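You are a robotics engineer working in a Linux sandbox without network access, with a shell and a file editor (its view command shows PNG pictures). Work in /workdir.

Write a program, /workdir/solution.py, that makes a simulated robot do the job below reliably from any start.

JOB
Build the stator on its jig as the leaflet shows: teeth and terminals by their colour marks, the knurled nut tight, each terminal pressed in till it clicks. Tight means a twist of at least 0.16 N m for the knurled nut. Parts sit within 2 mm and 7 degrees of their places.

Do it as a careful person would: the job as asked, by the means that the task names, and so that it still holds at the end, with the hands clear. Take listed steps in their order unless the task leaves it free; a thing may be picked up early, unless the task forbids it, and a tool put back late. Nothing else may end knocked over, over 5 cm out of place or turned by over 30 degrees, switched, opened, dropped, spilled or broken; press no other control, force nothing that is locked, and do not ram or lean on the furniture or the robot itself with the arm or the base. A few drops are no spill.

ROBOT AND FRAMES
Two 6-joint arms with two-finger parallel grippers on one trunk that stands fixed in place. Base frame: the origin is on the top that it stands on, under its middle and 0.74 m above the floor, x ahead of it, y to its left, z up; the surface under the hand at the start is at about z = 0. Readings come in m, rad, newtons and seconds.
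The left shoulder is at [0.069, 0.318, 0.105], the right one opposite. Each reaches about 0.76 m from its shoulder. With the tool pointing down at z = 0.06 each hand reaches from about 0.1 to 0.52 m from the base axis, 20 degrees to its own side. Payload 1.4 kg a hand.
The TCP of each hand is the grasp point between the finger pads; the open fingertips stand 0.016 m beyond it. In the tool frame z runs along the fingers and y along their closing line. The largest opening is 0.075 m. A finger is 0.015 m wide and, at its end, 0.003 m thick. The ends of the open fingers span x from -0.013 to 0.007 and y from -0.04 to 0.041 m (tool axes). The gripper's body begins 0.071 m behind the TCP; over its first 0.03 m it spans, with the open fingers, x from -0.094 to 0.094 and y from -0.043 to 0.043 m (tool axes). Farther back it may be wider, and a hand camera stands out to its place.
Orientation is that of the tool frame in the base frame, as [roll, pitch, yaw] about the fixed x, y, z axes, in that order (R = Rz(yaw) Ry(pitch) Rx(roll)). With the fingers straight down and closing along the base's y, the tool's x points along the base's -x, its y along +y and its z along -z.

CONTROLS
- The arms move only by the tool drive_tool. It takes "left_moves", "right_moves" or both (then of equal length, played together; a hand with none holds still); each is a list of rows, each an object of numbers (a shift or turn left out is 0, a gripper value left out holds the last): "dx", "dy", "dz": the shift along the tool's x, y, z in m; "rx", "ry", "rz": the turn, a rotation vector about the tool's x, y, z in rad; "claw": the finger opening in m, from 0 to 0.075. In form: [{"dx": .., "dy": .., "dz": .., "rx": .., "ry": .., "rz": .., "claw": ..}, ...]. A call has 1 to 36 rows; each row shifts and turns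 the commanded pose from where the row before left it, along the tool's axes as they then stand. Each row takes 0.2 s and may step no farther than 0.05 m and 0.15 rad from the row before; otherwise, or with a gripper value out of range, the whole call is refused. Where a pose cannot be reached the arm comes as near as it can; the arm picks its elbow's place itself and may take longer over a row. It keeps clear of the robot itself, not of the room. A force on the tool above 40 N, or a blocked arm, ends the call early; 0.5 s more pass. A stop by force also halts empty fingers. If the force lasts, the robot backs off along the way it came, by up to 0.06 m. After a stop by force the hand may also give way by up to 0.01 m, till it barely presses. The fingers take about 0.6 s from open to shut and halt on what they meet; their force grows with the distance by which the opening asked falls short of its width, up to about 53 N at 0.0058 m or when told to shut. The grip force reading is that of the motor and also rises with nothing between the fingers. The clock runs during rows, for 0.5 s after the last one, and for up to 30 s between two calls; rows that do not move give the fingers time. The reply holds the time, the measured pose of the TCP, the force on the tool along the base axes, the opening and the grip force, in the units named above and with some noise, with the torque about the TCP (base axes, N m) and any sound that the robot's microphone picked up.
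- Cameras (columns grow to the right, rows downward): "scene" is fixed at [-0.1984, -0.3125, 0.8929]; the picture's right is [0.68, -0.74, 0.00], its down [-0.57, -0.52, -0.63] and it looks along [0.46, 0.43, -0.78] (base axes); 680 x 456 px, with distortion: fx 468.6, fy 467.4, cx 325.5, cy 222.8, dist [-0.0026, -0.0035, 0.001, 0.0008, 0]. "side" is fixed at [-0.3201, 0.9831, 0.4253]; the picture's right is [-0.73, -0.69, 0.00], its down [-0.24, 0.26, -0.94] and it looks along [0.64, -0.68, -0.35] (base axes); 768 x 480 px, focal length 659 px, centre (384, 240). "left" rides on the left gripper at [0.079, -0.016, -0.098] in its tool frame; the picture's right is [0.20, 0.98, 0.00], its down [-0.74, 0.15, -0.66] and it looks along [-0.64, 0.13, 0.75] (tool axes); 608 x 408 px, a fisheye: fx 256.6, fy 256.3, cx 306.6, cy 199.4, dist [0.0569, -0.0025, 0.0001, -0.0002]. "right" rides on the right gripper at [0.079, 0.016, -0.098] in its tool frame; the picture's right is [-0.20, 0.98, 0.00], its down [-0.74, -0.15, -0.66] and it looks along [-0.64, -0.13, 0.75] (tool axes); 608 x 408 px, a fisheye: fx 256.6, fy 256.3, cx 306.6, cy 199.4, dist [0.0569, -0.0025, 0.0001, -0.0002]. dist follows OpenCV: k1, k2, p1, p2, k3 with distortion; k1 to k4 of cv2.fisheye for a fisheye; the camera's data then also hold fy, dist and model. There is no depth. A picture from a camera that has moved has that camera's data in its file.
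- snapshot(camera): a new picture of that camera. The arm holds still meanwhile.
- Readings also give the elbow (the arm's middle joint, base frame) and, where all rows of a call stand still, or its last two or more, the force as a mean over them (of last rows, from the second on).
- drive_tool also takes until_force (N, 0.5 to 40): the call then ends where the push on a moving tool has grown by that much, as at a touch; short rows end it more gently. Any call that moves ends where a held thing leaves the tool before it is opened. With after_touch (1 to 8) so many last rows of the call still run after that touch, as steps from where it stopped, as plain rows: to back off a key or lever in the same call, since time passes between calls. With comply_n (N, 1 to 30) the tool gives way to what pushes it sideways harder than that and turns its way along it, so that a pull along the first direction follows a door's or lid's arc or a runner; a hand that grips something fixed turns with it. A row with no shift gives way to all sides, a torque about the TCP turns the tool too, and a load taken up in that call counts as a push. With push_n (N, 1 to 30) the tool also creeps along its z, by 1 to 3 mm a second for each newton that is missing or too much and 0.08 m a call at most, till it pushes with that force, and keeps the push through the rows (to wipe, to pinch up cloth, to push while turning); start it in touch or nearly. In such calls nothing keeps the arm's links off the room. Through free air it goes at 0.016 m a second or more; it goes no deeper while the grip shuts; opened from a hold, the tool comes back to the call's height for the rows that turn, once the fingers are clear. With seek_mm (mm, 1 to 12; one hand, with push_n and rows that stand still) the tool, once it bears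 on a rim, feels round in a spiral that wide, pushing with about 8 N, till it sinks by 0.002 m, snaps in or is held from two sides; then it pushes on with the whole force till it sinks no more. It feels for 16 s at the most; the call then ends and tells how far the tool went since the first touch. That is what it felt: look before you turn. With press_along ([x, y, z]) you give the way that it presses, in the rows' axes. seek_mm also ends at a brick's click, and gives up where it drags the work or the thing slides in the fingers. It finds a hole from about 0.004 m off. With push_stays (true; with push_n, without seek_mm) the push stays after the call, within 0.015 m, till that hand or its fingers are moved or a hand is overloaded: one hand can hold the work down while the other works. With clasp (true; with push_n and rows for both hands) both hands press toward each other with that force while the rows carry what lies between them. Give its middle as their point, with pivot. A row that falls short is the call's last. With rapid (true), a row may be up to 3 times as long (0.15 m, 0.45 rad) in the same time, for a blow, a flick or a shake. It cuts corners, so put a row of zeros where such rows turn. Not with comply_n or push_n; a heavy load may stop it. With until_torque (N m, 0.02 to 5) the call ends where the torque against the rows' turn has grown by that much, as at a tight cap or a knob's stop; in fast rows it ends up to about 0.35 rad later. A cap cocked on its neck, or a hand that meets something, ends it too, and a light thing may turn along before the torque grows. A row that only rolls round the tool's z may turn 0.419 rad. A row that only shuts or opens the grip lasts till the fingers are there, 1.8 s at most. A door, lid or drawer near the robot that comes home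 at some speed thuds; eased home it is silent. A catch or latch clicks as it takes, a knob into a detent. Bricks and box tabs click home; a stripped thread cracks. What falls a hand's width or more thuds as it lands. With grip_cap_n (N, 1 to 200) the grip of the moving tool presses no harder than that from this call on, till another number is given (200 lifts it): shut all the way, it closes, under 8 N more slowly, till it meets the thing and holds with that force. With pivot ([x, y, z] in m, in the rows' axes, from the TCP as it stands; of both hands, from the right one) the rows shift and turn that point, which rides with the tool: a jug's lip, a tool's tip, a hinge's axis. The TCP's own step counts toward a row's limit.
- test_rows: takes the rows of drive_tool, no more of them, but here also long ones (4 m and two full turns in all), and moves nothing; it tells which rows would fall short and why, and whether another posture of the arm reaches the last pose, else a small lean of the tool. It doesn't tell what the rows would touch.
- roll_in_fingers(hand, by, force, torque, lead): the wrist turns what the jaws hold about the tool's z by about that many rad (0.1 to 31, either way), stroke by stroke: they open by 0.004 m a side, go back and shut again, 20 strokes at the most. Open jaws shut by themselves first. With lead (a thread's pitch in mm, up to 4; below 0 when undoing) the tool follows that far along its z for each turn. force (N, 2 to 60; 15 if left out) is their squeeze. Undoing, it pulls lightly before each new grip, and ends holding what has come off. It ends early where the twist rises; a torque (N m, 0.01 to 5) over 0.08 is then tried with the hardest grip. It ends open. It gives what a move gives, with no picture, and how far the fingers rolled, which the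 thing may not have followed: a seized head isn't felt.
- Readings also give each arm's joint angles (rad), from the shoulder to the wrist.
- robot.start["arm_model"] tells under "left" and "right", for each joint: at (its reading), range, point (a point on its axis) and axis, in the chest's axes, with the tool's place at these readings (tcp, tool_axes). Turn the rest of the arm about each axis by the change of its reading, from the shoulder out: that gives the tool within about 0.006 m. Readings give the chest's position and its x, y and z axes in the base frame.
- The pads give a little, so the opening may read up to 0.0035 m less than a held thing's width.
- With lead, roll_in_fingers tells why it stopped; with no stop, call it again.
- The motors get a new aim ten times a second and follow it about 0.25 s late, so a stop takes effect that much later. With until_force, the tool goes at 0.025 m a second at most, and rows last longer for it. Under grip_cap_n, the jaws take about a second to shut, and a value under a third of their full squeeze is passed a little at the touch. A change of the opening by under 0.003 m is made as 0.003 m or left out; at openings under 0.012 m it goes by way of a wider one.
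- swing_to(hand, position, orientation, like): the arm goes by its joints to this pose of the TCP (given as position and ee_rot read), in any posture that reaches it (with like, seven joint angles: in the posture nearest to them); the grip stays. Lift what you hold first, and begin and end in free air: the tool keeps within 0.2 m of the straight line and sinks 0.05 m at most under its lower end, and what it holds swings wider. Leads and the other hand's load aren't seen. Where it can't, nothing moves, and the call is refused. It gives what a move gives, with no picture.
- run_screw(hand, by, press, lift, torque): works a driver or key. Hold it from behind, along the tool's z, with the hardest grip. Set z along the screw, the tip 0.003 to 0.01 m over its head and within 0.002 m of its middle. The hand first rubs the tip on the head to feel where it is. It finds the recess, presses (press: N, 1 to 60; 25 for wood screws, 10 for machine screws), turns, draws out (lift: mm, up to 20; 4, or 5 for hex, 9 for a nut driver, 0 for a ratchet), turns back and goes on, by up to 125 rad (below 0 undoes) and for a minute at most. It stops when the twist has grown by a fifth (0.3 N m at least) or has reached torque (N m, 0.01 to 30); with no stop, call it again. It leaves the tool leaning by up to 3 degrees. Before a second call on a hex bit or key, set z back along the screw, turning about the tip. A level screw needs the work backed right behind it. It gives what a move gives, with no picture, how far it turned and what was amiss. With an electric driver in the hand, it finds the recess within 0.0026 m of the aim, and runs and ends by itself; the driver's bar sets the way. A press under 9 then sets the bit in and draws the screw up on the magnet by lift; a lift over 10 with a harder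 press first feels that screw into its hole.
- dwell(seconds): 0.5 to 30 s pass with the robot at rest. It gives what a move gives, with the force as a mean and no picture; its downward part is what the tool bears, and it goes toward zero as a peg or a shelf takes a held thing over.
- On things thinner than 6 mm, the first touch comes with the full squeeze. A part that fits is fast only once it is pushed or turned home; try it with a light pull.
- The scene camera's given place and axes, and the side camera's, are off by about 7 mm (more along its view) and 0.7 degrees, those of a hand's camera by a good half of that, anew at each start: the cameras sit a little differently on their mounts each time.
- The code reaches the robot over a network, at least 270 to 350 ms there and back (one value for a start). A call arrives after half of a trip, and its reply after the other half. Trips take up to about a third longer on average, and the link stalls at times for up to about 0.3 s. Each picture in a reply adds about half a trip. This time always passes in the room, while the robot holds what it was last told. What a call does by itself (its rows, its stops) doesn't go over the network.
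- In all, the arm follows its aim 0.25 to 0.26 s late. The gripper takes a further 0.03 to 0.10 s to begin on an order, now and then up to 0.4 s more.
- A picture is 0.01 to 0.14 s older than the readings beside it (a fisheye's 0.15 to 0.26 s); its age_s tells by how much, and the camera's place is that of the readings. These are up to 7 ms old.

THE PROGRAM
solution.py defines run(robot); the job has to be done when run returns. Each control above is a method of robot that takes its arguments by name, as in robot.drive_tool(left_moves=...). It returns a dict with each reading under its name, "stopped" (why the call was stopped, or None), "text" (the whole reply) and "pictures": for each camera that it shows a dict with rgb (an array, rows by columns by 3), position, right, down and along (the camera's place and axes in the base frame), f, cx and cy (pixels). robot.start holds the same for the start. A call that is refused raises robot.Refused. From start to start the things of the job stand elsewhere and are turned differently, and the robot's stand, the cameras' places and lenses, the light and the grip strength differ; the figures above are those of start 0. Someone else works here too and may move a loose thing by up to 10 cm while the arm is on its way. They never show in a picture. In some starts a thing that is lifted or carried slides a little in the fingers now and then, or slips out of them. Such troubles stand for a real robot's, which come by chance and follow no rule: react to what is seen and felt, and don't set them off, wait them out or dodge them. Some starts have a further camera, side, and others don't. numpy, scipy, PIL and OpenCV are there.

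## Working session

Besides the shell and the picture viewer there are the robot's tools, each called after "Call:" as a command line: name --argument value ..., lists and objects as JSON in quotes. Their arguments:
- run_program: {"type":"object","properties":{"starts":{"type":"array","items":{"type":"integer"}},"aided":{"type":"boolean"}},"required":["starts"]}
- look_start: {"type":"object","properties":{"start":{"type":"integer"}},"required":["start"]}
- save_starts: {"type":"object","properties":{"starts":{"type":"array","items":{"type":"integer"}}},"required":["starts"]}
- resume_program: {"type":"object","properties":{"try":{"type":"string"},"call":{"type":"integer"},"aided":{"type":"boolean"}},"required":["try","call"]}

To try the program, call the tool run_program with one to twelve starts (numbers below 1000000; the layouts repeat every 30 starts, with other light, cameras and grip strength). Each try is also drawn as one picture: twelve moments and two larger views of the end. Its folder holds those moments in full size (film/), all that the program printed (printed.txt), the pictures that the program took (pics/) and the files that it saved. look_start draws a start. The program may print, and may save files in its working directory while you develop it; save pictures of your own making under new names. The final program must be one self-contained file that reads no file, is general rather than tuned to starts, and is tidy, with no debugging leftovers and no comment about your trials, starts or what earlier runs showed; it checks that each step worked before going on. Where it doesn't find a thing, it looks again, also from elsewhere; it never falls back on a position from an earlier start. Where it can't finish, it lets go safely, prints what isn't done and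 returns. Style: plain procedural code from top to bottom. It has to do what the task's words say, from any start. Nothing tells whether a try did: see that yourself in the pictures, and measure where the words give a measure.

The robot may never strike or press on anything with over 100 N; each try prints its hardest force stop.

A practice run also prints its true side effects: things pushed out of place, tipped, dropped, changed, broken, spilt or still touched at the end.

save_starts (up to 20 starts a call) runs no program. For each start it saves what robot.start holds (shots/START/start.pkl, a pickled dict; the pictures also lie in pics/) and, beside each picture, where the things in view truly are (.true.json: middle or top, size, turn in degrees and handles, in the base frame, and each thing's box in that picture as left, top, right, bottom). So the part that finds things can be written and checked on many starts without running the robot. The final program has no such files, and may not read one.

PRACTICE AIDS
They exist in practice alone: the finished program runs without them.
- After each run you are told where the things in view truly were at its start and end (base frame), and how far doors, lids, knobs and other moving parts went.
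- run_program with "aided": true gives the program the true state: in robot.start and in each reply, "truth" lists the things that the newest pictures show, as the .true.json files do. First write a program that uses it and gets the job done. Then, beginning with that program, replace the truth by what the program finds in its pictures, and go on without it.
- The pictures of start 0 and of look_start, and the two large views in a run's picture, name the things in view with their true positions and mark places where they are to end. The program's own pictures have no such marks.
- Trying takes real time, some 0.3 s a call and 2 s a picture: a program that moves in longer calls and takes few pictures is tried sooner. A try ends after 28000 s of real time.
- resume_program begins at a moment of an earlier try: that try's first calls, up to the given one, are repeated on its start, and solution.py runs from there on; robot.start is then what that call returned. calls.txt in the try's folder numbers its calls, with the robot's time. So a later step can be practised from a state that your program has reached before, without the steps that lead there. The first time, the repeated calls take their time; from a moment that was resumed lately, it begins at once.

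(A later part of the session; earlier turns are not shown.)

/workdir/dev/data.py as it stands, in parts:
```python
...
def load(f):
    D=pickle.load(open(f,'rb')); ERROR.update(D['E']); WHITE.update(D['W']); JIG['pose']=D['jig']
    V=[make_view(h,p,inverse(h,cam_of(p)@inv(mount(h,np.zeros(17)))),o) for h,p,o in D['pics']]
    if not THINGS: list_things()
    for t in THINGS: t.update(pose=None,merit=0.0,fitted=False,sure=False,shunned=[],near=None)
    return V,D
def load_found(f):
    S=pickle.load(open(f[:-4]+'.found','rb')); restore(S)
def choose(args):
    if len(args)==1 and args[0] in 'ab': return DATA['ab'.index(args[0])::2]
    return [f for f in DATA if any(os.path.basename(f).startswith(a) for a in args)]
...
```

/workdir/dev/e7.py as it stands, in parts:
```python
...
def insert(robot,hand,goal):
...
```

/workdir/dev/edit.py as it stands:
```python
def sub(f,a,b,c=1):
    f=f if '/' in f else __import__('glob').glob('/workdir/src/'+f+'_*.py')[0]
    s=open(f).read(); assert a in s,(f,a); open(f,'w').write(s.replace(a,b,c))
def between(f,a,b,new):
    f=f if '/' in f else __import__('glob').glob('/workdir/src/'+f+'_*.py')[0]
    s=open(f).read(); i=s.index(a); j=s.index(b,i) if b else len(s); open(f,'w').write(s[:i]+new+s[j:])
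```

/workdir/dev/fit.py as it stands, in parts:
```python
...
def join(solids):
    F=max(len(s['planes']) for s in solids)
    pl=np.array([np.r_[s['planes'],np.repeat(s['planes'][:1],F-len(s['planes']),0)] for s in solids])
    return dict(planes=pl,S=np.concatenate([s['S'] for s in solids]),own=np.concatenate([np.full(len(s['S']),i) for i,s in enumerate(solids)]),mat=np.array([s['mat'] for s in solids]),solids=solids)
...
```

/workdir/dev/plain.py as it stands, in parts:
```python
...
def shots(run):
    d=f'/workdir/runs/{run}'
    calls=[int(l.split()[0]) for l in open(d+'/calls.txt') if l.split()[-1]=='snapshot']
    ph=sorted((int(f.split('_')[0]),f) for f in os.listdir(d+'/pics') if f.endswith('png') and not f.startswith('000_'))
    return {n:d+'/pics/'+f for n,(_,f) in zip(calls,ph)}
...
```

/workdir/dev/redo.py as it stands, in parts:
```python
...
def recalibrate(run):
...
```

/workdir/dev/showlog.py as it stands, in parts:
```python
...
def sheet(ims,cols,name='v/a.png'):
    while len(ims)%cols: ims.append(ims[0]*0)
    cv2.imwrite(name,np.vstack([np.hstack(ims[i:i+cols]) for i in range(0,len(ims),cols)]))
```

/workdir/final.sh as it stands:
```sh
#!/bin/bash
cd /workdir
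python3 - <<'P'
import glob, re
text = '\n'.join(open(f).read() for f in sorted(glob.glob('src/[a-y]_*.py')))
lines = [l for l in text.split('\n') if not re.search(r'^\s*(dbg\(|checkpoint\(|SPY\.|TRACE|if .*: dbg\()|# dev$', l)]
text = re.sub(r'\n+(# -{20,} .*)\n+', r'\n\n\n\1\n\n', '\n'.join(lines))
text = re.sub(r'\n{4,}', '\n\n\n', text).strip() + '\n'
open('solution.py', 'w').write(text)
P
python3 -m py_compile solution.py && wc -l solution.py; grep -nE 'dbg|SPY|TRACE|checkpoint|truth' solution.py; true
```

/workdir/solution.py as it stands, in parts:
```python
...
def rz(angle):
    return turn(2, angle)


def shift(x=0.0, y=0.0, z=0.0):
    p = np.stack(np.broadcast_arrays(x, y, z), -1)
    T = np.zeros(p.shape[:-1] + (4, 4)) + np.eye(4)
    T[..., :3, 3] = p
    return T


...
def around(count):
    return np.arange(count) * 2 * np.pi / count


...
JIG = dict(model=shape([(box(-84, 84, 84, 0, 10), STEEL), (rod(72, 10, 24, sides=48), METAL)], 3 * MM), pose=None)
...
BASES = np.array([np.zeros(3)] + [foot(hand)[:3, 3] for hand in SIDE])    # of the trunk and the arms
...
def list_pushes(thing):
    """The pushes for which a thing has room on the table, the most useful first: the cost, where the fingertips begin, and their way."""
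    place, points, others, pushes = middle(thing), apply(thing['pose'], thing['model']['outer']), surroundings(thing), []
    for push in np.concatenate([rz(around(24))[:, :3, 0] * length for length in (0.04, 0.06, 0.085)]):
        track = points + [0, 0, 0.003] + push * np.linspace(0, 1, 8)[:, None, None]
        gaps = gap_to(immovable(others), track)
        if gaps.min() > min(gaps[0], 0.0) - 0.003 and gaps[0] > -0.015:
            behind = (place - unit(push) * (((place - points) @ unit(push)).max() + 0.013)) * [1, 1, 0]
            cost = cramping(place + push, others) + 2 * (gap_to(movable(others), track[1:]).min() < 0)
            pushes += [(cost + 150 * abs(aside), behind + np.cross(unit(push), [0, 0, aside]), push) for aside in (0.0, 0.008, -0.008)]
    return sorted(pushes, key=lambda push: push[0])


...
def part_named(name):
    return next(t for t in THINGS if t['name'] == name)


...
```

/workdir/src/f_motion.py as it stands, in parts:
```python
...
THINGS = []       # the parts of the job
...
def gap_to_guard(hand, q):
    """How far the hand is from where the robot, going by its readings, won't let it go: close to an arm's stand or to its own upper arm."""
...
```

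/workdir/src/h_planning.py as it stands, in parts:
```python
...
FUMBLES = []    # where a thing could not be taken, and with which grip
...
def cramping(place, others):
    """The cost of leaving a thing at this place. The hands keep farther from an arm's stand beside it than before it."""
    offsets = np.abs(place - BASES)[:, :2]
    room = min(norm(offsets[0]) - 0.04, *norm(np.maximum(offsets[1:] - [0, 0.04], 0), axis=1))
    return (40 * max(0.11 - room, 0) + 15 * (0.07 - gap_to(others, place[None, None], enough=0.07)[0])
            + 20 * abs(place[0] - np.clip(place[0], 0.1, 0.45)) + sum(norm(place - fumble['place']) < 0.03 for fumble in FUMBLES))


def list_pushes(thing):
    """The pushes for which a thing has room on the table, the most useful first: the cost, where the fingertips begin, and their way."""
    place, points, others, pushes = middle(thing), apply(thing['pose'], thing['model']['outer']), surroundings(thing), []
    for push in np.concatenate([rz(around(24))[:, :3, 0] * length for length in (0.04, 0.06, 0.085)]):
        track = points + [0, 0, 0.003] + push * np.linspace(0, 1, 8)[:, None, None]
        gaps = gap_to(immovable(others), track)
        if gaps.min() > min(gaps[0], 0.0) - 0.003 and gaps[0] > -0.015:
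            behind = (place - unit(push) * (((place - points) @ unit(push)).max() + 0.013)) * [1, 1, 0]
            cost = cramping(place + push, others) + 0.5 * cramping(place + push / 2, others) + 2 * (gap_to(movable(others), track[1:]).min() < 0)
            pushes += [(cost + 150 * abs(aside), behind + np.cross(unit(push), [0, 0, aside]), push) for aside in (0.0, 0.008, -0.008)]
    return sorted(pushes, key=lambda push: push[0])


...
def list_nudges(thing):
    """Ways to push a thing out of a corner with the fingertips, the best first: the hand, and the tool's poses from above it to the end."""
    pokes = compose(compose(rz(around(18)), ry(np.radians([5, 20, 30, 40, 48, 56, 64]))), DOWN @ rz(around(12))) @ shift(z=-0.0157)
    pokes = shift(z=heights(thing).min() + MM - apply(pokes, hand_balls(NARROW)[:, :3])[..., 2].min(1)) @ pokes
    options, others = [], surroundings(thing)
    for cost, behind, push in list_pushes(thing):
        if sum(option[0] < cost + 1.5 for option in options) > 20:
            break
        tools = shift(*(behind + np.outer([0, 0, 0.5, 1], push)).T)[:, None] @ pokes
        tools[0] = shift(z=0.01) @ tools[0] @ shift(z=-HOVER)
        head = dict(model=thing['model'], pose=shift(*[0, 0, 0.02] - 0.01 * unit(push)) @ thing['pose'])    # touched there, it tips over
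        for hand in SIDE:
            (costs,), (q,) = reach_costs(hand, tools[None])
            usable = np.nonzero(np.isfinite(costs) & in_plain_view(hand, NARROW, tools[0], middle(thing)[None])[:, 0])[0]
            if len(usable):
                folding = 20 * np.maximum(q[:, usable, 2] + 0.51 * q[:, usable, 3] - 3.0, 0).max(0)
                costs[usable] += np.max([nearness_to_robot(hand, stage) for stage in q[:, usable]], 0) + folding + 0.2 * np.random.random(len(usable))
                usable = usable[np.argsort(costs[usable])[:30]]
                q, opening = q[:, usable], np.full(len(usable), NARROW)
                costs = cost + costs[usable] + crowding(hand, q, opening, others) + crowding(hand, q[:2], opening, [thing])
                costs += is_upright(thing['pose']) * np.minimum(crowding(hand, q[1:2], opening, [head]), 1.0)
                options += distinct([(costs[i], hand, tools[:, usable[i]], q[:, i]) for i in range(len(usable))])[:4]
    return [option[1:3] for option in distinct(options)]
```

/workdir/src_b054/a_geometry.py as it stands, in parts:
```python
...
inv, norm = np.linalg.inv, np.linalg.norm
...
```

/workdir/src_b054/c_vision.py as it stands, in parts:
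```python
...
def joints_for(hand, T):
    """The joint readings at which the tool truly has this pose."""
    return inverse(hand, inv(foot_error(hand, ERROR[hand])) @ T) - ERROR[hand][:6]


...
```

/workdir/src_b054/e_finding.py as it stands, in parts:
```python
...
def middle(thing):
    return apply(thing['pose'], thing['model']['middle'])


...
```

```bash
cd /workdir && export OMP_NUM_THREADS=1 OPENBLAS_NUM_THREADS=1; for f in runs/0[2-5]*/debug.txt; do if grep -q NUDGE $f && [[ $f != *055* ]]; then echo $f; grep -A22 NUDGE $f | grep -E "NUDGE|search \[" | cut -c1-130 | head -6; fi; done; cat > t75.py <<'E'
exec(open('/workdir/dev/data.py').read())
load_found(choose([sys.argv[1]])[-1]); FUMBLES.clear()
t=min([t for t in THINGS if t['kind']=='tooth'],key=lambda t:norm(middle(t)-[0.11,0.32,0.03]))
for o in THINGS:
    if o['kind']=='tooth' and o is not t and (sys.argv[1]=='01_013' or o['colour']==t['colour'] or norm(middle(o)-middle(t))<0.07): o['pose']=None
print([(round(c,1),(p*1e3).round()[:2].tolist()) for c,b,p in list_pushes(t)[:30:3]])
N=list_nudges(t)
for h,T in N[:12]:
    q=joints_for(h,T); print(h[0],((T[-1]-T[1])[:2,3]*1e3).round(),T[1,:3,2].round(2),'q1',q[1].round(2),'g',(gap_to_guard(h,q)*1e3).round(),'fold',(q[:,2]+0.51*q[:,3]).round(2))
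E
sed -i 's/folding = 20 \* np.maximum(q\[:, usable, 2\] + 0.51 \* q\[:, usable, 3\] - 3.0, 0).max(0)/folding = 6 * np.maximum(q[:, usable, 2] + 0.51 * q[:, usable, 3] - 3.0, 0).max(0)/' src/h_planning.py; python3 t75.py 01_013 > /tmp/o1 2>&1 & python3 t75.py 16 > /tmp/o2 2>&1; wait; cat /tmp/o1 /tmp/o2
```

```text
runs/039_start61/debug.txt
[89] NUDGE left blue tooth [0.112 0.357 0.031] [0.    0.085 0.   ] [-0.66  0.38 -0.64]
[106] search [('blue tooth', array([0.083, 0.445, 0.02 ]), np.float64(0.89))]
runs/039_start68/debug.txt
[94] NUDGE right blue terminal [ 0.141 -0.299  0.008] [ 0.06 -0.06  0.  ] [-0.32 -0.56 -0.77]
[112] search [('blue terminal', array([ 0.156, -0.348,  0.006]), np.float64(1.0))]
[117] NUDGE right blue terminal [ 0.154 -0.348  0.01 ] [-0.    -0.085  0.   ] [-0.41 -0.23 -0.88]
[134] search [('blue terminal', array([ 0.15 , -0.419,  0.006]), np.float64(0.99))]
runs/039_start80/debug.txt
[76] NUDGE right blue terminal [ 0.127 -0.32   0.006] [0.033 0.079 0.   ] [-0.38  0.66 -0.64]
[88] search [('blue terminal', array([ 0.127, -0.321,  0.006]), np.float64(1.08))]
[95] NUDGE right blue terminal [ 0.127 -0.321  0.006] [0.033 0.079 0.   ] [-0.38  0.66 -0.64]
[107] search [('blue terminal', array([ 0.127, -0.321,  0.006]), np.float64(1.09))]
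[118] NUDGE right blue terminal [ 0.127 -0.321  0.006] [0.033 0.079 0.   ] [-0.56  0.32 -0.77]
[130] search [('blue terminal', array([ 0.127, -0.321,  0.006]), np.float64(1.12))]
runs/042_start61/debug.txt
[406] NUDGE left blue tooth [0.112 0.357 0.031] [0.    0.085 0.   ] [-0.64  0.   -0.77]
[422] search [('blue tooth', array([0.108, 0.432, 0.031]), np.float64(0.97))]
[701] NUDGE right blue terminal [ 0.147 -0.261  0.006] [ 0.079 -0.033  0.   ] [-0.23 -0.41 -0.88]
[715] search [('blue terminal', array([ 0.247, -0.268,  0.006]), np.float64(1.09))]
runs/042_start76/debug.txt
[183] NUDGE left red tooth [0.139 0.302 0.031] [-0.    -0.085  0.   ] [-0.64  0.   -0.77]
[187] NUDGE left red tooth [0.126 0.305 0.027] [-0.    -0.085  0.   ] [-0.64  0.   -0.77]
[202] search [('red tooth', array([0.145, 0.231, 0.031]), np.float64(0.78))]
[319] NUDGE left red tooth [0.179 0.204 0.016] [-0.019 -0.046  0.   ] [-0.26  0.   -0.97]
[337] search [('red tooth', array([0.162, 0.186, 0.012]), np.float64(0.78))]
runs/042_start80/debug.txt
[757] NUDGE right blue terminal [ 0.128 -0.323  0.008] [ 0.033 -0.079  0.   ] [-0.64  0.   -0.77]
[772] search [('blue terminal', array([ 0.145, -0.39 ,  0.007]), np.float64(1.12))]
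runs/047_start49/debug.txt
[906] NUDGE right yellow terminal [ 0.157 -0.38   0.006] [-0.033 -0.079  0.   ] [-0.47  0.   -0.88]
[923] search [('yellow terminal', array([ 0.132, -0.448,  0.006]), np.float64(1.07))]
[(np.float64(1.0), [43.0, 74.0]), (np.float64(1.2), [30.0, 52.0]), (np.float64(1.3), [52.0, 30.0]), (np.float64(1.3), [0.0, 85.0]), (np.float64(1.4), [60.0, 0.0]), (np.float64(1.7), [52.0, -30.0]), (np.float64(1.9), [35.0, 20.0]), (np.float64(2.0), [40.0, 0.0]), (np.float64(2.2), [39.0, -10.0]), (np.float64(2.3), [20.0, 35.0])]
l [ 42. -74.] [-0.7  -0.25 -0.67] q1 [-0.81  0.29  2.27  1.3   1.91  1.27] g [21. 13. 25. 35.] fold [2.89 2.93 2.97 2.98]
l [ 60. -60.] [-0.57 -0.48 -0.67] q1 [-1.04  0.29  2.27  1.32  1.82  1.36] g [12.  6. 20. 35.] fold [2.89 2.94 2.98 2.98]
l [ 43. -74.] [-0.6  -0.22 -0.77] q1 [-0.85  0.14  2.34  1.23  1.88  1.19] g [18. 13. 23. 35.] fold [2.92 2.96 3.01 3.02]
l [ 0. 85.] [-0.64  0.   -0.77] q1 [ 0.08  0.01  2.51  1.26  1.51 -1.5 ] g [16.  9.  9. 15.] fold [3.1  3.15 3.14 3.09]
l [-22.  82.] [-0.57 -0.48 -0.67] q1 [-0.41  0.26  2.33  1.31  1.35 -1.36] g [29. 23. 16. 26.] fold [2.95 3.   2.96 2.9 ]
l [-22.  82.] [-0.6  -0.22 -0.77] q1 [-0.16  0.06  2.45  1.26  1.44 -1.41] g [21. 15.  9. 16.] fold [3.04 3.09 3.09 3.05]
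l [ 42. -74.] [-0.74  0.   -0.67] q1 [-0.6   0.25  2.32  1.25  2.    1.16] g [18. 12. 26. 35.] fold [2.92 2.96 2.97 2.95]
l [ 42. -74.] [-0.64  0.   -0.77] q1 [-0.65  0.1   2.38  1.19  1.97  1.06] g [16. 10. 26. 35.] fold [2.95 2.99 3.01 2.99]
l [ 20. -35.] [-0.57 -0.48 -0.67] q1 [-1.04  0.29  2.28  1.32  1.82  1.36] g [11.  5.  5.  8.] fold [2.9  2.95 2.99 3.02]
l [ 74. -43.] [-0.49 -0.41 -0.77] q1 [-1.08  0.12  2.37  1.25  1.81  1.29] g [ 3. -1. 20. 35.] fold [2.95 3.   3.   2.96]
l [ 20. -35.] [-0.7  -0.25 -0.67] q1 [-0.82  0.27  2.3   1.29  1.91  1.26] g [13.  6. 10. 18.] fold [2.92 2.96 2.98 3.  ]
l [16. 58.] [-0.64  0.   -0.77] q1 [ 0.1   0.01  2.51  1.26  1.5  -1.49] g [17.  9. 16. 25.] fold [3.1  3.15 3.12 3.07]
[(np.float64(0.8), [42.0, 42.0]), (np.float64(0.9), [30.0, -52.0]), (np.float64(0.9), [35.0, -20.0]), (np.float64(0.9), [40.0, 0.0]), (np.float64(1.0), [58.0, 16.0]), (np.float64(1.0), [42.0, -42.0]), (np.float64(1.0), [52.0, -30.0]), (np.float64(1.1), [20.0, 35.0]), (np.float64(1.4), [22.0, 82.0]), (np.float64(1.5), [16.0, 58.0])]
l [ 30. -52.] [-0.32 -0.56 -0.77] q1 [-0.58  0.13  2.4   1.29  1.26 -1.21] g [18. 13. 23. 22.] fold [3.02 3.06 3.04 3.  ]
l [ 30. -52.] [-0.6  -0.22 -0.77] q1 [-0.59  0.14  2.39  1.33  1.71  1.37] g [22. 10. 24. 35.] fold [3.03 3.07 3.07 3.05]
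l [ 16. -58.] [-0.64  0.   -0.77] q1 [-0.38  0.17  2.35  1.32  1.79  1.26] g [28. 17. 24. 31.] fold [2.98 3.03 3.03 3.02]
l [ 30. -52.] [-0.5   0.   -0.87] q1 [-0.36  0.07  2.4   1.21  1.74  0.72] g [22. 15. 28. 35.] fold [2.98 3.02 2.99 2.95]
l [ 30. -52.] [-0.47 -0.17 -0.87] q1 [-0.57  0.03  2.44  1.22  1.67  0.84] g [13.  8. 16. 30.] fold [3.02 3.06 3.06 3.03]
l [ 22. -82.] [-0.6   0.22 -0.77] q1 [-0.17  0.15  2.37  1.3   1.87  1.15] g [24. 16. 26. 35.] fold [2.99 3.03 3.   2.95]
l [ 22. -82.] [-0.5   0.   -0.87] q1 [-0.43 -0.03  2.44  1.25  1.77  1.19] g [18. 11. 20. 32.] fold [3.04 3.08 3.09 3.06]
l [ 16. -58.] [-0.47 -0.17 -0.87] q1 [-0.17  0.06  2.41  1.22  1.47 -0.91] g [22. 18. 25. 17.] fold [2.99 3.03 3.01 2.97]
l [ 10. -39.] [-0.6   0.22 -0.77] q1 [-0.17  0.15  2.37  1.3   1.87  1.15] g [24. 16. 21. 25.] fold [2.99 3.03 3.02 3.01]
l [ 28. -28.] [-0.11 -0.63 -0.77] q1 [-0.8   0.06  2.46  1.25  1.19 -1.1 ] g [8. 7. 8. 3.] fold [3.07 3.1  3.09 3.07]
l [ 20. -35.] [-0.38 -0.32 -0.87] q1 [-0.38  0.04  2.43  1.21  1.4  -0.78] g [15. 15. 12.  4.] fold [3.01 3.05 3.03 3.  ]
l [ 28. -28.] [-0.49 -0.41 -0.77] q1 [-0.81  0.09  2.45  1.33  1.63  1.47] g [14. -3.  6. 17.] fold [3.09 3.13 3.13 3.12]
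```

```bash
cd /workdir && export OMP_NUM_THREADS=1 OPENBLAS_NUM_THREADS=1; python3 - <<'E'
exec(open('/workdir/dev/edit.py').read())
sub('h','''                folding = 6 * np.maximum(q[:, usable, 2] + 0.51 * q[:, usable, 3] - 3.0, 0).max(0)
''','')
sub('h',''' + folding + 0.2''',''' + 0.2''')
sub('h','''cramping(place + push, others) + 0.5 * cramping(place + push / 2, others)''','''cramping(place + push, others) + cramping(place + push / 2, others)''')
E
(python3 t75.py 01_013 | head -7; ) > /tmp/o1 2>&1 & (python3 t75.py 16 | head -6) > /tmp/o2 2>&1; wait; cat /tmp/o1 /tmp/o2 | cut -c1-150; ./final.sh; python3 dev/unused.py
```

```text
[(np.float64(1.6), [43.0, 74.0]), (np.float64(1.8), [85.0, 0.0]), (np.float64(1.9), [42.0, 42.0]), (np.float64(2.0), [58.0, 16.0]), (np.float64(2.2), 
l [ 0. 85.] [-0.64  0.   -0.77] q1 [ 0.08  0.01  2.51  1.26  1.51 -1.5 ] g [16.  9.  9. 15.] fold [3.1  3.15 3.14 3.09]
l [ 60. -60.] [-0.7  -0.25 -0.67] q1 [-0.83  0.27  2.3   1.29  1.92  1.26] g [13.  7. 26. 35.] fold [2.91 2.95 2.96 2.93]
l [22. 82.] [-0.7   0.25 -0.67] q1 [ 0.35  0.13  2.5   1.28  1.56 -1.56] g [17.  7.  5. 14.] fold [3.11 3.15 3.14 3.09]
l [ 60. -60.] [-0.57 -0.48 -0.67] q1 [-1.04  0.29  2.27  1.32  1.82  1.36] g [12.  6. 20. 35.] fold [2.89 2.94 2.98 2.98]
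l [22. 82.] [-0.6  -0.22 -0.77] q1 [-0.14  0.04  2.47  1.26  1.43 -1.4 ] g [16. 10. 22. 35.] fold [3.06 3.11 3.04 2.93]
l [ 43. -74.] [-0.6  -0.22 -0.77] q1 [-0.86  0.12  2.37  1.22  1.89  1.18] g [10.  5. 15. 31.] fold [2.95 2.99 3.04 3.05]
[(np.float64(1.1), [74.0, 42.0]), (np.float64(1.2), [58.0, -16.0]), (np.float64(1.2), [60.0, -60.0]), (np.float64(1.3), [28.0, 28.0]), (np.float64(1.3
l [ 30. -52.] [-0.32 -0.56 -0.77] q1 [-0.58  0.13  2.4   1.29  1.26 -1.21] g [18. 13. 23. 22.] fold [3.02 3.06 3.04 3.  ]
l [ 30. -52.] [-0.6  -0.22 -0.77] q1 [-0.59  0.14  2.39  1.33  1.71  1.37] g [22. 10. 24. 35.] fold [3.03 3.07 3.07 3.05]
l [ 22. -82.] [-0.47 -0.17 -0.87] q1 [-0.57  0.06  2.41  1.23  1.67  0.85] g [20. 14. 17. 33.] fold [2.99 3.03 3.06 3.05]
l [ 22. -82.] [-0.38 -0.32 -0.87] q1 [-0.77  0.03  2.44  1.23  1.6   0.97] g [19. 13. 11. 14.] fold [3.03 3.07 3.13 3.14]
l [ 22. -82.] [-0.64  0.   -0.77] q1 [-0.38  0.17  2.35  1.32  1.79  1.26] g [28. 17. 27. 35.] fold [2.98 3.03 3.03 3.  ]
2333 solution.py
unused globals ['run']
```

Call:
run_program --starts '[331,346,332,333]'

```text
start 331: the program ran to its end; ended at 1393 s after 541 calls; force stops 0; side effects: none; picture: runs/056_start331/film.png
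truly, at the start (base frame, m): red wound tooth middle [0.413, 0.262, 0.031], turned 82.0 degrees; red wound tooth middle [0.135, 0.413, 0.031], turned 116.0 degrees; yellow wound tooth middle [0.459, 0.338, 0.031], turned -25.0 degrees; yellow wound tooth middle [0.175, 0.578, 0.031], turned -106.0 degrees; blue wound tooth middle [0.129, -0.172, 0.031], turned -76.0 degrees; blue wound tooth middle [0.351, 0.374, 0.031], turned -19.0 degrees; red wound tooth middle [0.147, 0.478, 0.031], turned 162.0 degrees; red wound tooth middle [0.456, -0.051, 0.031], turned 137.0 degrees; yellow wound tooth middle [0.123, 0.104, 0.031], turned -110.0 degrees; yellow wound tooth middle [0.427, -0.122, 0.031], turned 24.0 degrees; blue wound tooth middle [0.127, 0.352, 0.031], turned -85.0 degrees; blue wound tooth middle [0.16, -0.04, 0.031], turned 176.0 degrees; stator sleeve middle [0.274, 0.64, 0.015], turned 90.0 degrees; centring mandrel middle [0.407, 0.506, 0.041], turned -21.0 degrees; connection board middle [0.433, 0.106, 0.008], turned 86.0 degrees; knurled nut middle [0.37, -0.137, 0.01], turned -148.0 degrees
truly, at the end (base frame, m): red wound tooth middle [0.319, 0.196, 0.046], turned -46.0 degrees; red wound tooth middle [0.261, 0.254, 0.046], turned 135.0 degrees; yellow wound tooth middle [0.33, 0.214, 0.046], turned -15.0 degrees; yellow wound tooth middle [0.329, 0.235, 0.046], turned 15.0 degrees; blue wound tooth middle [0.3, 0.265, 0.046], turned 75.0 degrees; blue wound tooth middle [0.261, 0.196, 0.046], turned -135.0 degrees; red wound tooth middle [0.279, 0.264, 0.046], turned 105.0 degrees; red wound tooth middle [0.301, 0.186, 0.046], turned -74.0 degrees; yellow wound tooth middle [0.25, 0.214, 0.046], turned -165.0 degrees; yellow wound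 tooth middle [0.25, 0.236, 0.046], turned 165.0 degrees; blue wound tooth middle [0.131, 0.289, 0.011], turned 80.0 degrees; blue wound tooth middle [0.279, 0.186, 0.046], turned -105.0 degrees; stator sleeve middle [0.274, 0.64, 0.015], turned 90.0 degrees; centring mandrel middle [0.407, 0.506, 0.041], turned -21.0 degrees; connection board middle [0.433, 0.106, 0.008], turned 86.0 degrees; knurled nut middle [0.37, -0.137, 0.01], turned -148.0 degrees
the blue tooth lies otherwise than it seemed
there is no way to take the blue tooth
there is no way to take the blue tooth
there is no way to take the blue tooth
there is no way to take the blue tooth
there is no way to take the blue tooth
there is no way to take the blue tooth
there is no way to take the blue tooth
there is no way to take the blue tooth
there is no way to take the blue tooth
Not done: blue tooth, sleeve, mandrel, board, nut, tightening, blue terminal, yellow terminal, red terminal, setting the board true.

start 346: the program ran to its end; ended at 1942 s after 1051 calls; force stops 0; side effects: none; picture: runs/056_start346/film.png
truly, at the start (base frame, m): red wound tooth middle [0.052, -0.071, 0.031], turned 100.0 degrees; red wound tooth middle [0.354, 0.347, 0.031], turned -176.0 degrees; yellow wound tooth middle [0.458, 0.25, 0.031], turned 162.0 degrees; yellow wound tooth middle [0.131, 0.517, 0.031], turned -94.0 degrees; blue wound tooth middle [0.125, 0.084, 0.031], turned 168.0 degrees; blue wound tooth middle [0.163, 0.243, 0.031], turned -9.0 degrees; red wound tooth middle [0.136, 0.303, 0.031], turned 164.0 degrees; red wound tooth middle [0.365, -0.138, 0.031], turned 120.0 degrees; yellow wound tooth middle [0.173, 0.406, 0.011], turned 134.0 degrees; yellow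 wound tooth middle [0.161, 0.194, 0.031], turned 30.0 degrees; blue wound tooth middle [0.431, 0.195, 0.031], turned -36.0 degrees; blue wound tooth middle [0.331, 0.122, 0.031], turned 150.0 degrees; stator sleeve middle [0.413, 0.527, 0.015], turned 96.0 degrees; centring mandrel middle [0.421, 0.361, 0.041], turned -110.0 degrees; connection board middle [0.425, 0.055, 0.008], turned 11.0 degrees; knurled nut middle [0.499, -0.121, 0.01], turned 97.0 degrees
truly, at the end (base frame, m): red wound tooth middle [0.28, 0.265, 0.046], turned 104.0 degrees; red wound tooth middle [0.301, 0.185, 0.046], turned -75.0 degrees; yellow wound tooth middle [0.25, 0.214, 0.046], turned -165.0 degrees; yellow wound tooth middle [0.33, 0.235, 0.046], turned 14.0 degrees; blue wound tooth middle [0.261, 0.196, 0.046], turned -135.0 degrees; blue wound tooth middle [0.3, 0.265, 0.046], turned 74.0 degrees; red wound tooth middle [0.261, 0.255, 0.046], turned 135.0 degrees; red wound tooth middle [0.319, 0.196, 0.046], turned -45.0 degrees; yellow wound tooth middle [0.33, 0.214, 0.046], turned -15.0 degrees; yellow wound tooth middle [0.25, 0.236, 0.046], turned 165.0 degrees; blue wound tooth middle [0.279, 0.185, 0.046], turned -105.0 degrees; blue wound tooth middle [0.319, 0.254, 0.046], turned 45.0 degrees; stator sleeve middle [0.289, 0.225, 0.039], turned -89.0 degrees; centring mandrel middle [0.29, 0.225, 0.065], turned -109.0 degrees; connection board middle [0.291, 0.225, 0.084], turned -90.0 degrees; knurled nut middle [0.29, 0.225, 0.102], turned -27.0 degrees
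the mandrel isn't where it was seen
the fingers missed the blue terminal
The stator is built.

start 332: the program ran to its end; ended at 1599 s after 850 calls; force stops 0; side effects: none; picture: runs/056_start332/film.png
truly, at the start (base frame, m): red wound tooth middle [0.06, -0.123, 0.031], turned -10.0 degrees; red wound tooth middle [0.368, 0.187, 0.031], turned -6.0 degrees; yellow wound tooth middle [0.406, -0.209, 0.031], turned 67.0 degrees; yellow wound tooth middle [0.134, 0.163, 0.031], turned 54.0 degrees; blue wound tooth middle [0.398, -0.113, 0.031], turned 127.0 degrees; blue wound tooth middle [0.144, 0.264, 0.031], turned -148.0 degrees; red wound tooth middle [0.371, 0.138, 0.031], turned -49.0 degrees; red wound tooth middle [0.133, -0.117, 0.031], turned 14.0 degrees; yellow wound tooth middle [0.389, 0.065, 0.031], turned 100.0 degrees; yellow wound tooth middle [0.454, -0.163, 0.031], turned 37.0 degrees; blue wound tooth middle [0.428, -0.056, 0.031], turned 51.0 degrees; blue wound tooth middle [0.395, -0.161, 0.031], turned -24.0 degrees; stator sleeve middle [0.358, 0.463, 0.015], turned -155.0 degrees; centring mandrel middle [0.405, 0.308, 0.041], turned -67.0 degrees; connection board middle [0.522, -0.323, 0.008], turned -111.0 degrees; knurled nut middle [0.354, -0.222, 0.01], turned -104.0 degrees
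truly, at the end (base frame, m): red wound tooth middle [0.319, -0.004, 0.046], turned -45.0 degrees; red wound tooth middle [0.261, 0.055, 0.046], turned 135.0 degrees; yellow wound tooth middle [0.25, 0.015, 0.046], turned -165.0 degrees; blue wound tooth middle [0.279, -0.015, 0.046], turned -105.0 degrees; blue wound tooth middle [0.319, 0.054, 0.046], turned 45.0 degrees; red wound tooth middle [0.301, -0.015, 0.046], turned -75.0 degrees; red wound tooth middle [0.279, 0.065, 0.046], turned 105.0 degrees; yellow wound tooth middle [0.33, 0.035, 0.046], turned 15.0 degrees; yellow wound tooth middle [0.25, 0.036, 0.046], turned 165.0 degrees; blue wound tooth middle [0.301, 0.065, 0.046], turned 75.0 degrees; blue wound tooth middle [0.261, -0.004, 0.046], turned -134.0 degrees; stator sleeve middle [0.29, 0.025, 0.039], turned 89.0 degrees; centring mandrel middle [0.29, 0.025, 0.065], turned -122.0 degrees; connection board middle [0.291, 0.025, 0.084], turned -90.0 degrees; knurled nut middle [0.29, 0.025, 0.102], turned 170.0 degrees; red terminal middle [0.256, 0.025, 0.096], turned 170.0 degrees
The stator is built.

start 333: the program ran to its end; ended at 1830 s after 977 calls; force stops 0; side effects: none; picture: runs/056_start333/film.png
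truly, at the start (base frame, m): red wound tooth middle [0.11, 0.005, 0.031], turned 157.0 degrees; red wound tooth middle [0.392, 0.09, 0.031], turned -69.0 degrees; yellow wound tooth middle [0.059, -0.099, 0.031], turned -19.0 degrees; yellow wound tooth middle [0.4, 0.157, 0.031], turned -6.0 degrees; blue wound tooth middle [0.472, 0.019, 0.031], turned -76.0 degrees; blue wound tooth middle [0.382, 0.294, 0.031], turned 92.0 degrees; red wound tooth middle [0.17, 0.014, 0.031], turned -21.0 degrees; red wound tooth middle [0.128, -0.238, 0.031], turned 25.0 degrees; yellow wound tooth middle [0.438, -0.031, 0.031], turned 81.0 degrees; yellow wound tooth middle [0.156, 0.132, 0.031], turned 78.0 degrees; blue wound tooth middle [0.396, 0.359, 0.031], turned 56.0 degrees; blue wound tooth middle [0.41, 0.006, 0.01], turned 130.0 degrees; stator sleeve middle [0.243, 0.483, 0.015], turned -34.0 degrees; centring mandrel middle [0.427, 0.232, 0.041], turned -83.0 degrees; connection board middle [0.405, -0.166, 0.008], turned -25.0 degrees; knurled nut middle [0.474, -0.293, 0.01], turned -164.0 degrees
truly, at the end (base frame, m): red wound tooth middle [0.261, 0.054, 0.046], turned 135.0 degrees; red wound tooth middle [0.319, -0.004, 0.046], turned -45.0 degrees; yellow wound tooth middle [0.33, 0.014, 0.046], turned -15.0 degrees; yellow wound tooth middle [0.25, 0.015, 0.046], turned -165.0 degrees; blue wound tooth middle [0.261, -0.004, 0.046], turned -135.0 degrees; blue wound tooth middle [0.3, 0.065, 0.046], turned 74.0 degrees; red wound tooth middle [0.279, 0.065, 0.046], turned 105.0 degrees; yellow wound tooth middle [0.25, 0.036, 0.046], turned 165.0 degrees; yellow wound tooth middle [0.33, 0.035, 0.046], turned 14.0 degrees; blue wound tooth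 middle [0.319, 0.054, 0.046], turned 45.0 degrees; blue wound tooth middle [0.28, -0.015, 0.046], turned -104.0 degrees; stator sleeve middle [0.29, 0.026, 0.039], turned 88.0 degrees; centring mandrel middle [0.29, 0.025, 0.065], turned -134.0 degrees; connection board middle [0.29, 0.025, 0.084], turned -90.0 degrees; knurled nut middle [0.29, 0.025, 0.102], turned 162.0 degrees; red terminal middle [0.255, 0.025, 0.096], turned 147.0 degrees
the yellow tooth has slipped out of the fingers
the blue tooth lies otherwise than it seemed
the sleeve lies otherwise than it seemed
The stator is built.
```

```bash
cd /workdir && export OMP_NUM_THREADS=1 OPENBLAS_NUM_THREADS=1; python3 - <<'E'
import sys,json; sys.path.insert(0,'dev'); import plain, numpy as np
S=plain.shots('056_start331'); ns=[n for n in sorted(S) if 365<n<440]
for n in ns:
    p=json.load(open(S[n][:-3]+'json')); print(n,S[n].split('_')[-1][0],np.round(p['position'],3).tolist(),end=' | ')
L=[l.split() for l in open('runs/056_start331/calls.txt')]
print(); print(' '.join(l[0]+l[-1][:2] for l in L[375:440]))
low=[n for n in ns if json.load(open(S[n][:-3]+'json'))['position'][2]<0.16]
print(low); plain.sheet('056_start331',[n for n in ns if n>=low[0]][:9] if low else ns[:9],None,'v/a.png',3,0.75)
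E
```

```text
368 r [0.037, -0.172, 0.185] | 370 r [0.258, -0.148, 0.186] | 378 r [0.26, -0.14, 0.199] | 383 l [0.073, -0.073, 0.183] | 388 l [0.077, -0.075, 0.152] | 391 l [0.077, -0.076, 0.176] | 393 l [0.201, 0.302, 0.184] | 403 l [0.193, 0.272, 0.187] | 406 l [0.242, 0.398, 0.092] | 415 l [0.289, 0.442, 0.265] | 418 l [0.144, 0.307, 0.257] | 420 l [0.278, 0.197, 0.259] | 422 l [0.081, 0.22, 0.256] | 438 r [0.101, 0.105, 0.057] | 
376dr 377dr 378sn 379dr 380te 381te 382dr 383sn 384dr 385dr 386dr 387dr 388sn 389dr 390dr 391sn 392dr 393sn 394dr 395dr 396dr 397dr 398dr 399dr 400dr 401dr 402dr 403sn 404te 405dr 406sn 407dr 408dr 409dr 410dr 411dr 412dr 413dr 414dr 415sn 416sw 417dr 418sn 419dr 420sn 421dr 422sn 423te 424te 425dr 426te 427te 428te 429te 430te 431te 432te 433te 434te 435te 436sw 437dr 438sn 439dr 440dr
[388, 406, 438]
```

View /workdir/v/a.png

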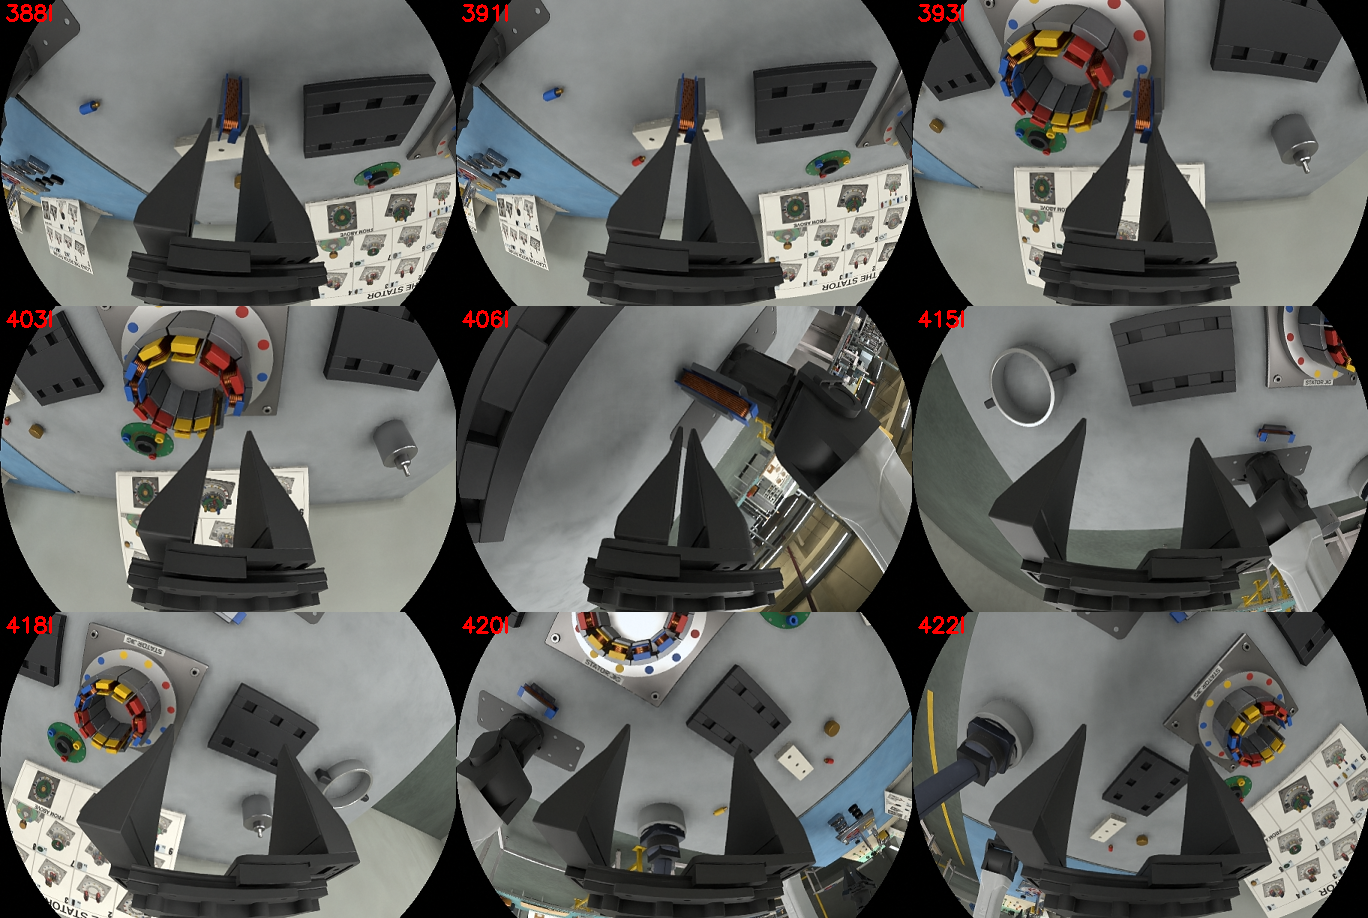

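```bash
cd /workdir && export OMP_NUM_THREADS=1 OPENBLAS_NUM_THREADS=1; cp solution.py final_b056.py; python3 - <<'E'
exec(open('/workdir/dev/edit.py').read())
sub('h','''    for push in np.concatenate([rz(around(24))''','''    to_stand = min(BASES[1:] - place, key=norm)
    inward = np.clip(to_stand[1] / 0.03, -1, 1) * (norm(to_stand[:2]) < 0.12)    # right before a stand, a fallen thing is out of reach
    for push in np.concatenate([rz(around(24))''')
sub('h','''            pushes += [(cost + 150''','''            cost += 60 * max(inward * push[1], 0)
            pushes += [(cost + 150''')
E
cat > t76.py <<'E'
exec(open('/workdir/dev/redo.py').read())
run=sys.argv[1]; recalibrate(run)
t=part_named('blue tooth'); THINGS[:]=[t]
t['pose']=JIG['pose']@shift(0.127-0.29,0.352-0.225)@rz(np.radians(-85))
print(middle(t).round(3))
for h,T in list_nudges(t)[:6]:
    q=joints_for(h,T); print(h[0],((T[-1]-T[1])[:2,3]*1e3).round(),T[1,:3,2].round(2),'g',(gap_to_guard(h,q)*1e3).round())
E
timeout 50 python3 t76.py 056_start331 > /tmp/o1 2>&1 & timeout 50 python3 t76.py 054_start301 > /tmp/o2 2>&1; wait; cat /tmp/o1 /tmp/o2; ./final.sh
```

```text
jig [0.2753 0.232  0.0054] 0.749
jig [0.2753 0.232 ] 0 [10, 10]
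[0.112 0.356 0.03 ]
l [22. 82.] [-0.7   0.25 -0.67] g [20. 10.  9. 16.]
l [ 0. 85.] [-0.64  0.   -0.77] g [18. 11. 12. 17.]
l [22. 82.] [-0.6  -0.22 -0.77] g [18. 12. 24. 35.]
l [-22.  82.] [-0.64  0.   -0.77] g [33. 26. 16. 15.]
l [16. 58.] [-0.64  0.   -0.77] g [19. 12. 19. 27.]
l [10. 39.] [-0.7   0.25 -0.67] g [20. 10. 11.  9.]
[0.112 0.355 0.03 ]
l [ 0. 85.] [-0.64  0.   -0.77] g [16.  8.  9. 13.]
l [22. 82.] [-0.7   0.25 -0.67] g [17.  7.  5. 13.]
l [22. 82.] [-0.6  -0.22 -0.77] g [16. 10. 21. 35.]
l [-22.  82.] [-0.64  0.   -0.77] g [30. 23. 14. 12.]
l [-22.  82.] [-0.57 -0.48 -0.67] g [29. 22. 15. 23.]
l [16. 58.] [-0.64  0.   -0.77] g [17.  9. 16. 24.]
2336 solution.py
```

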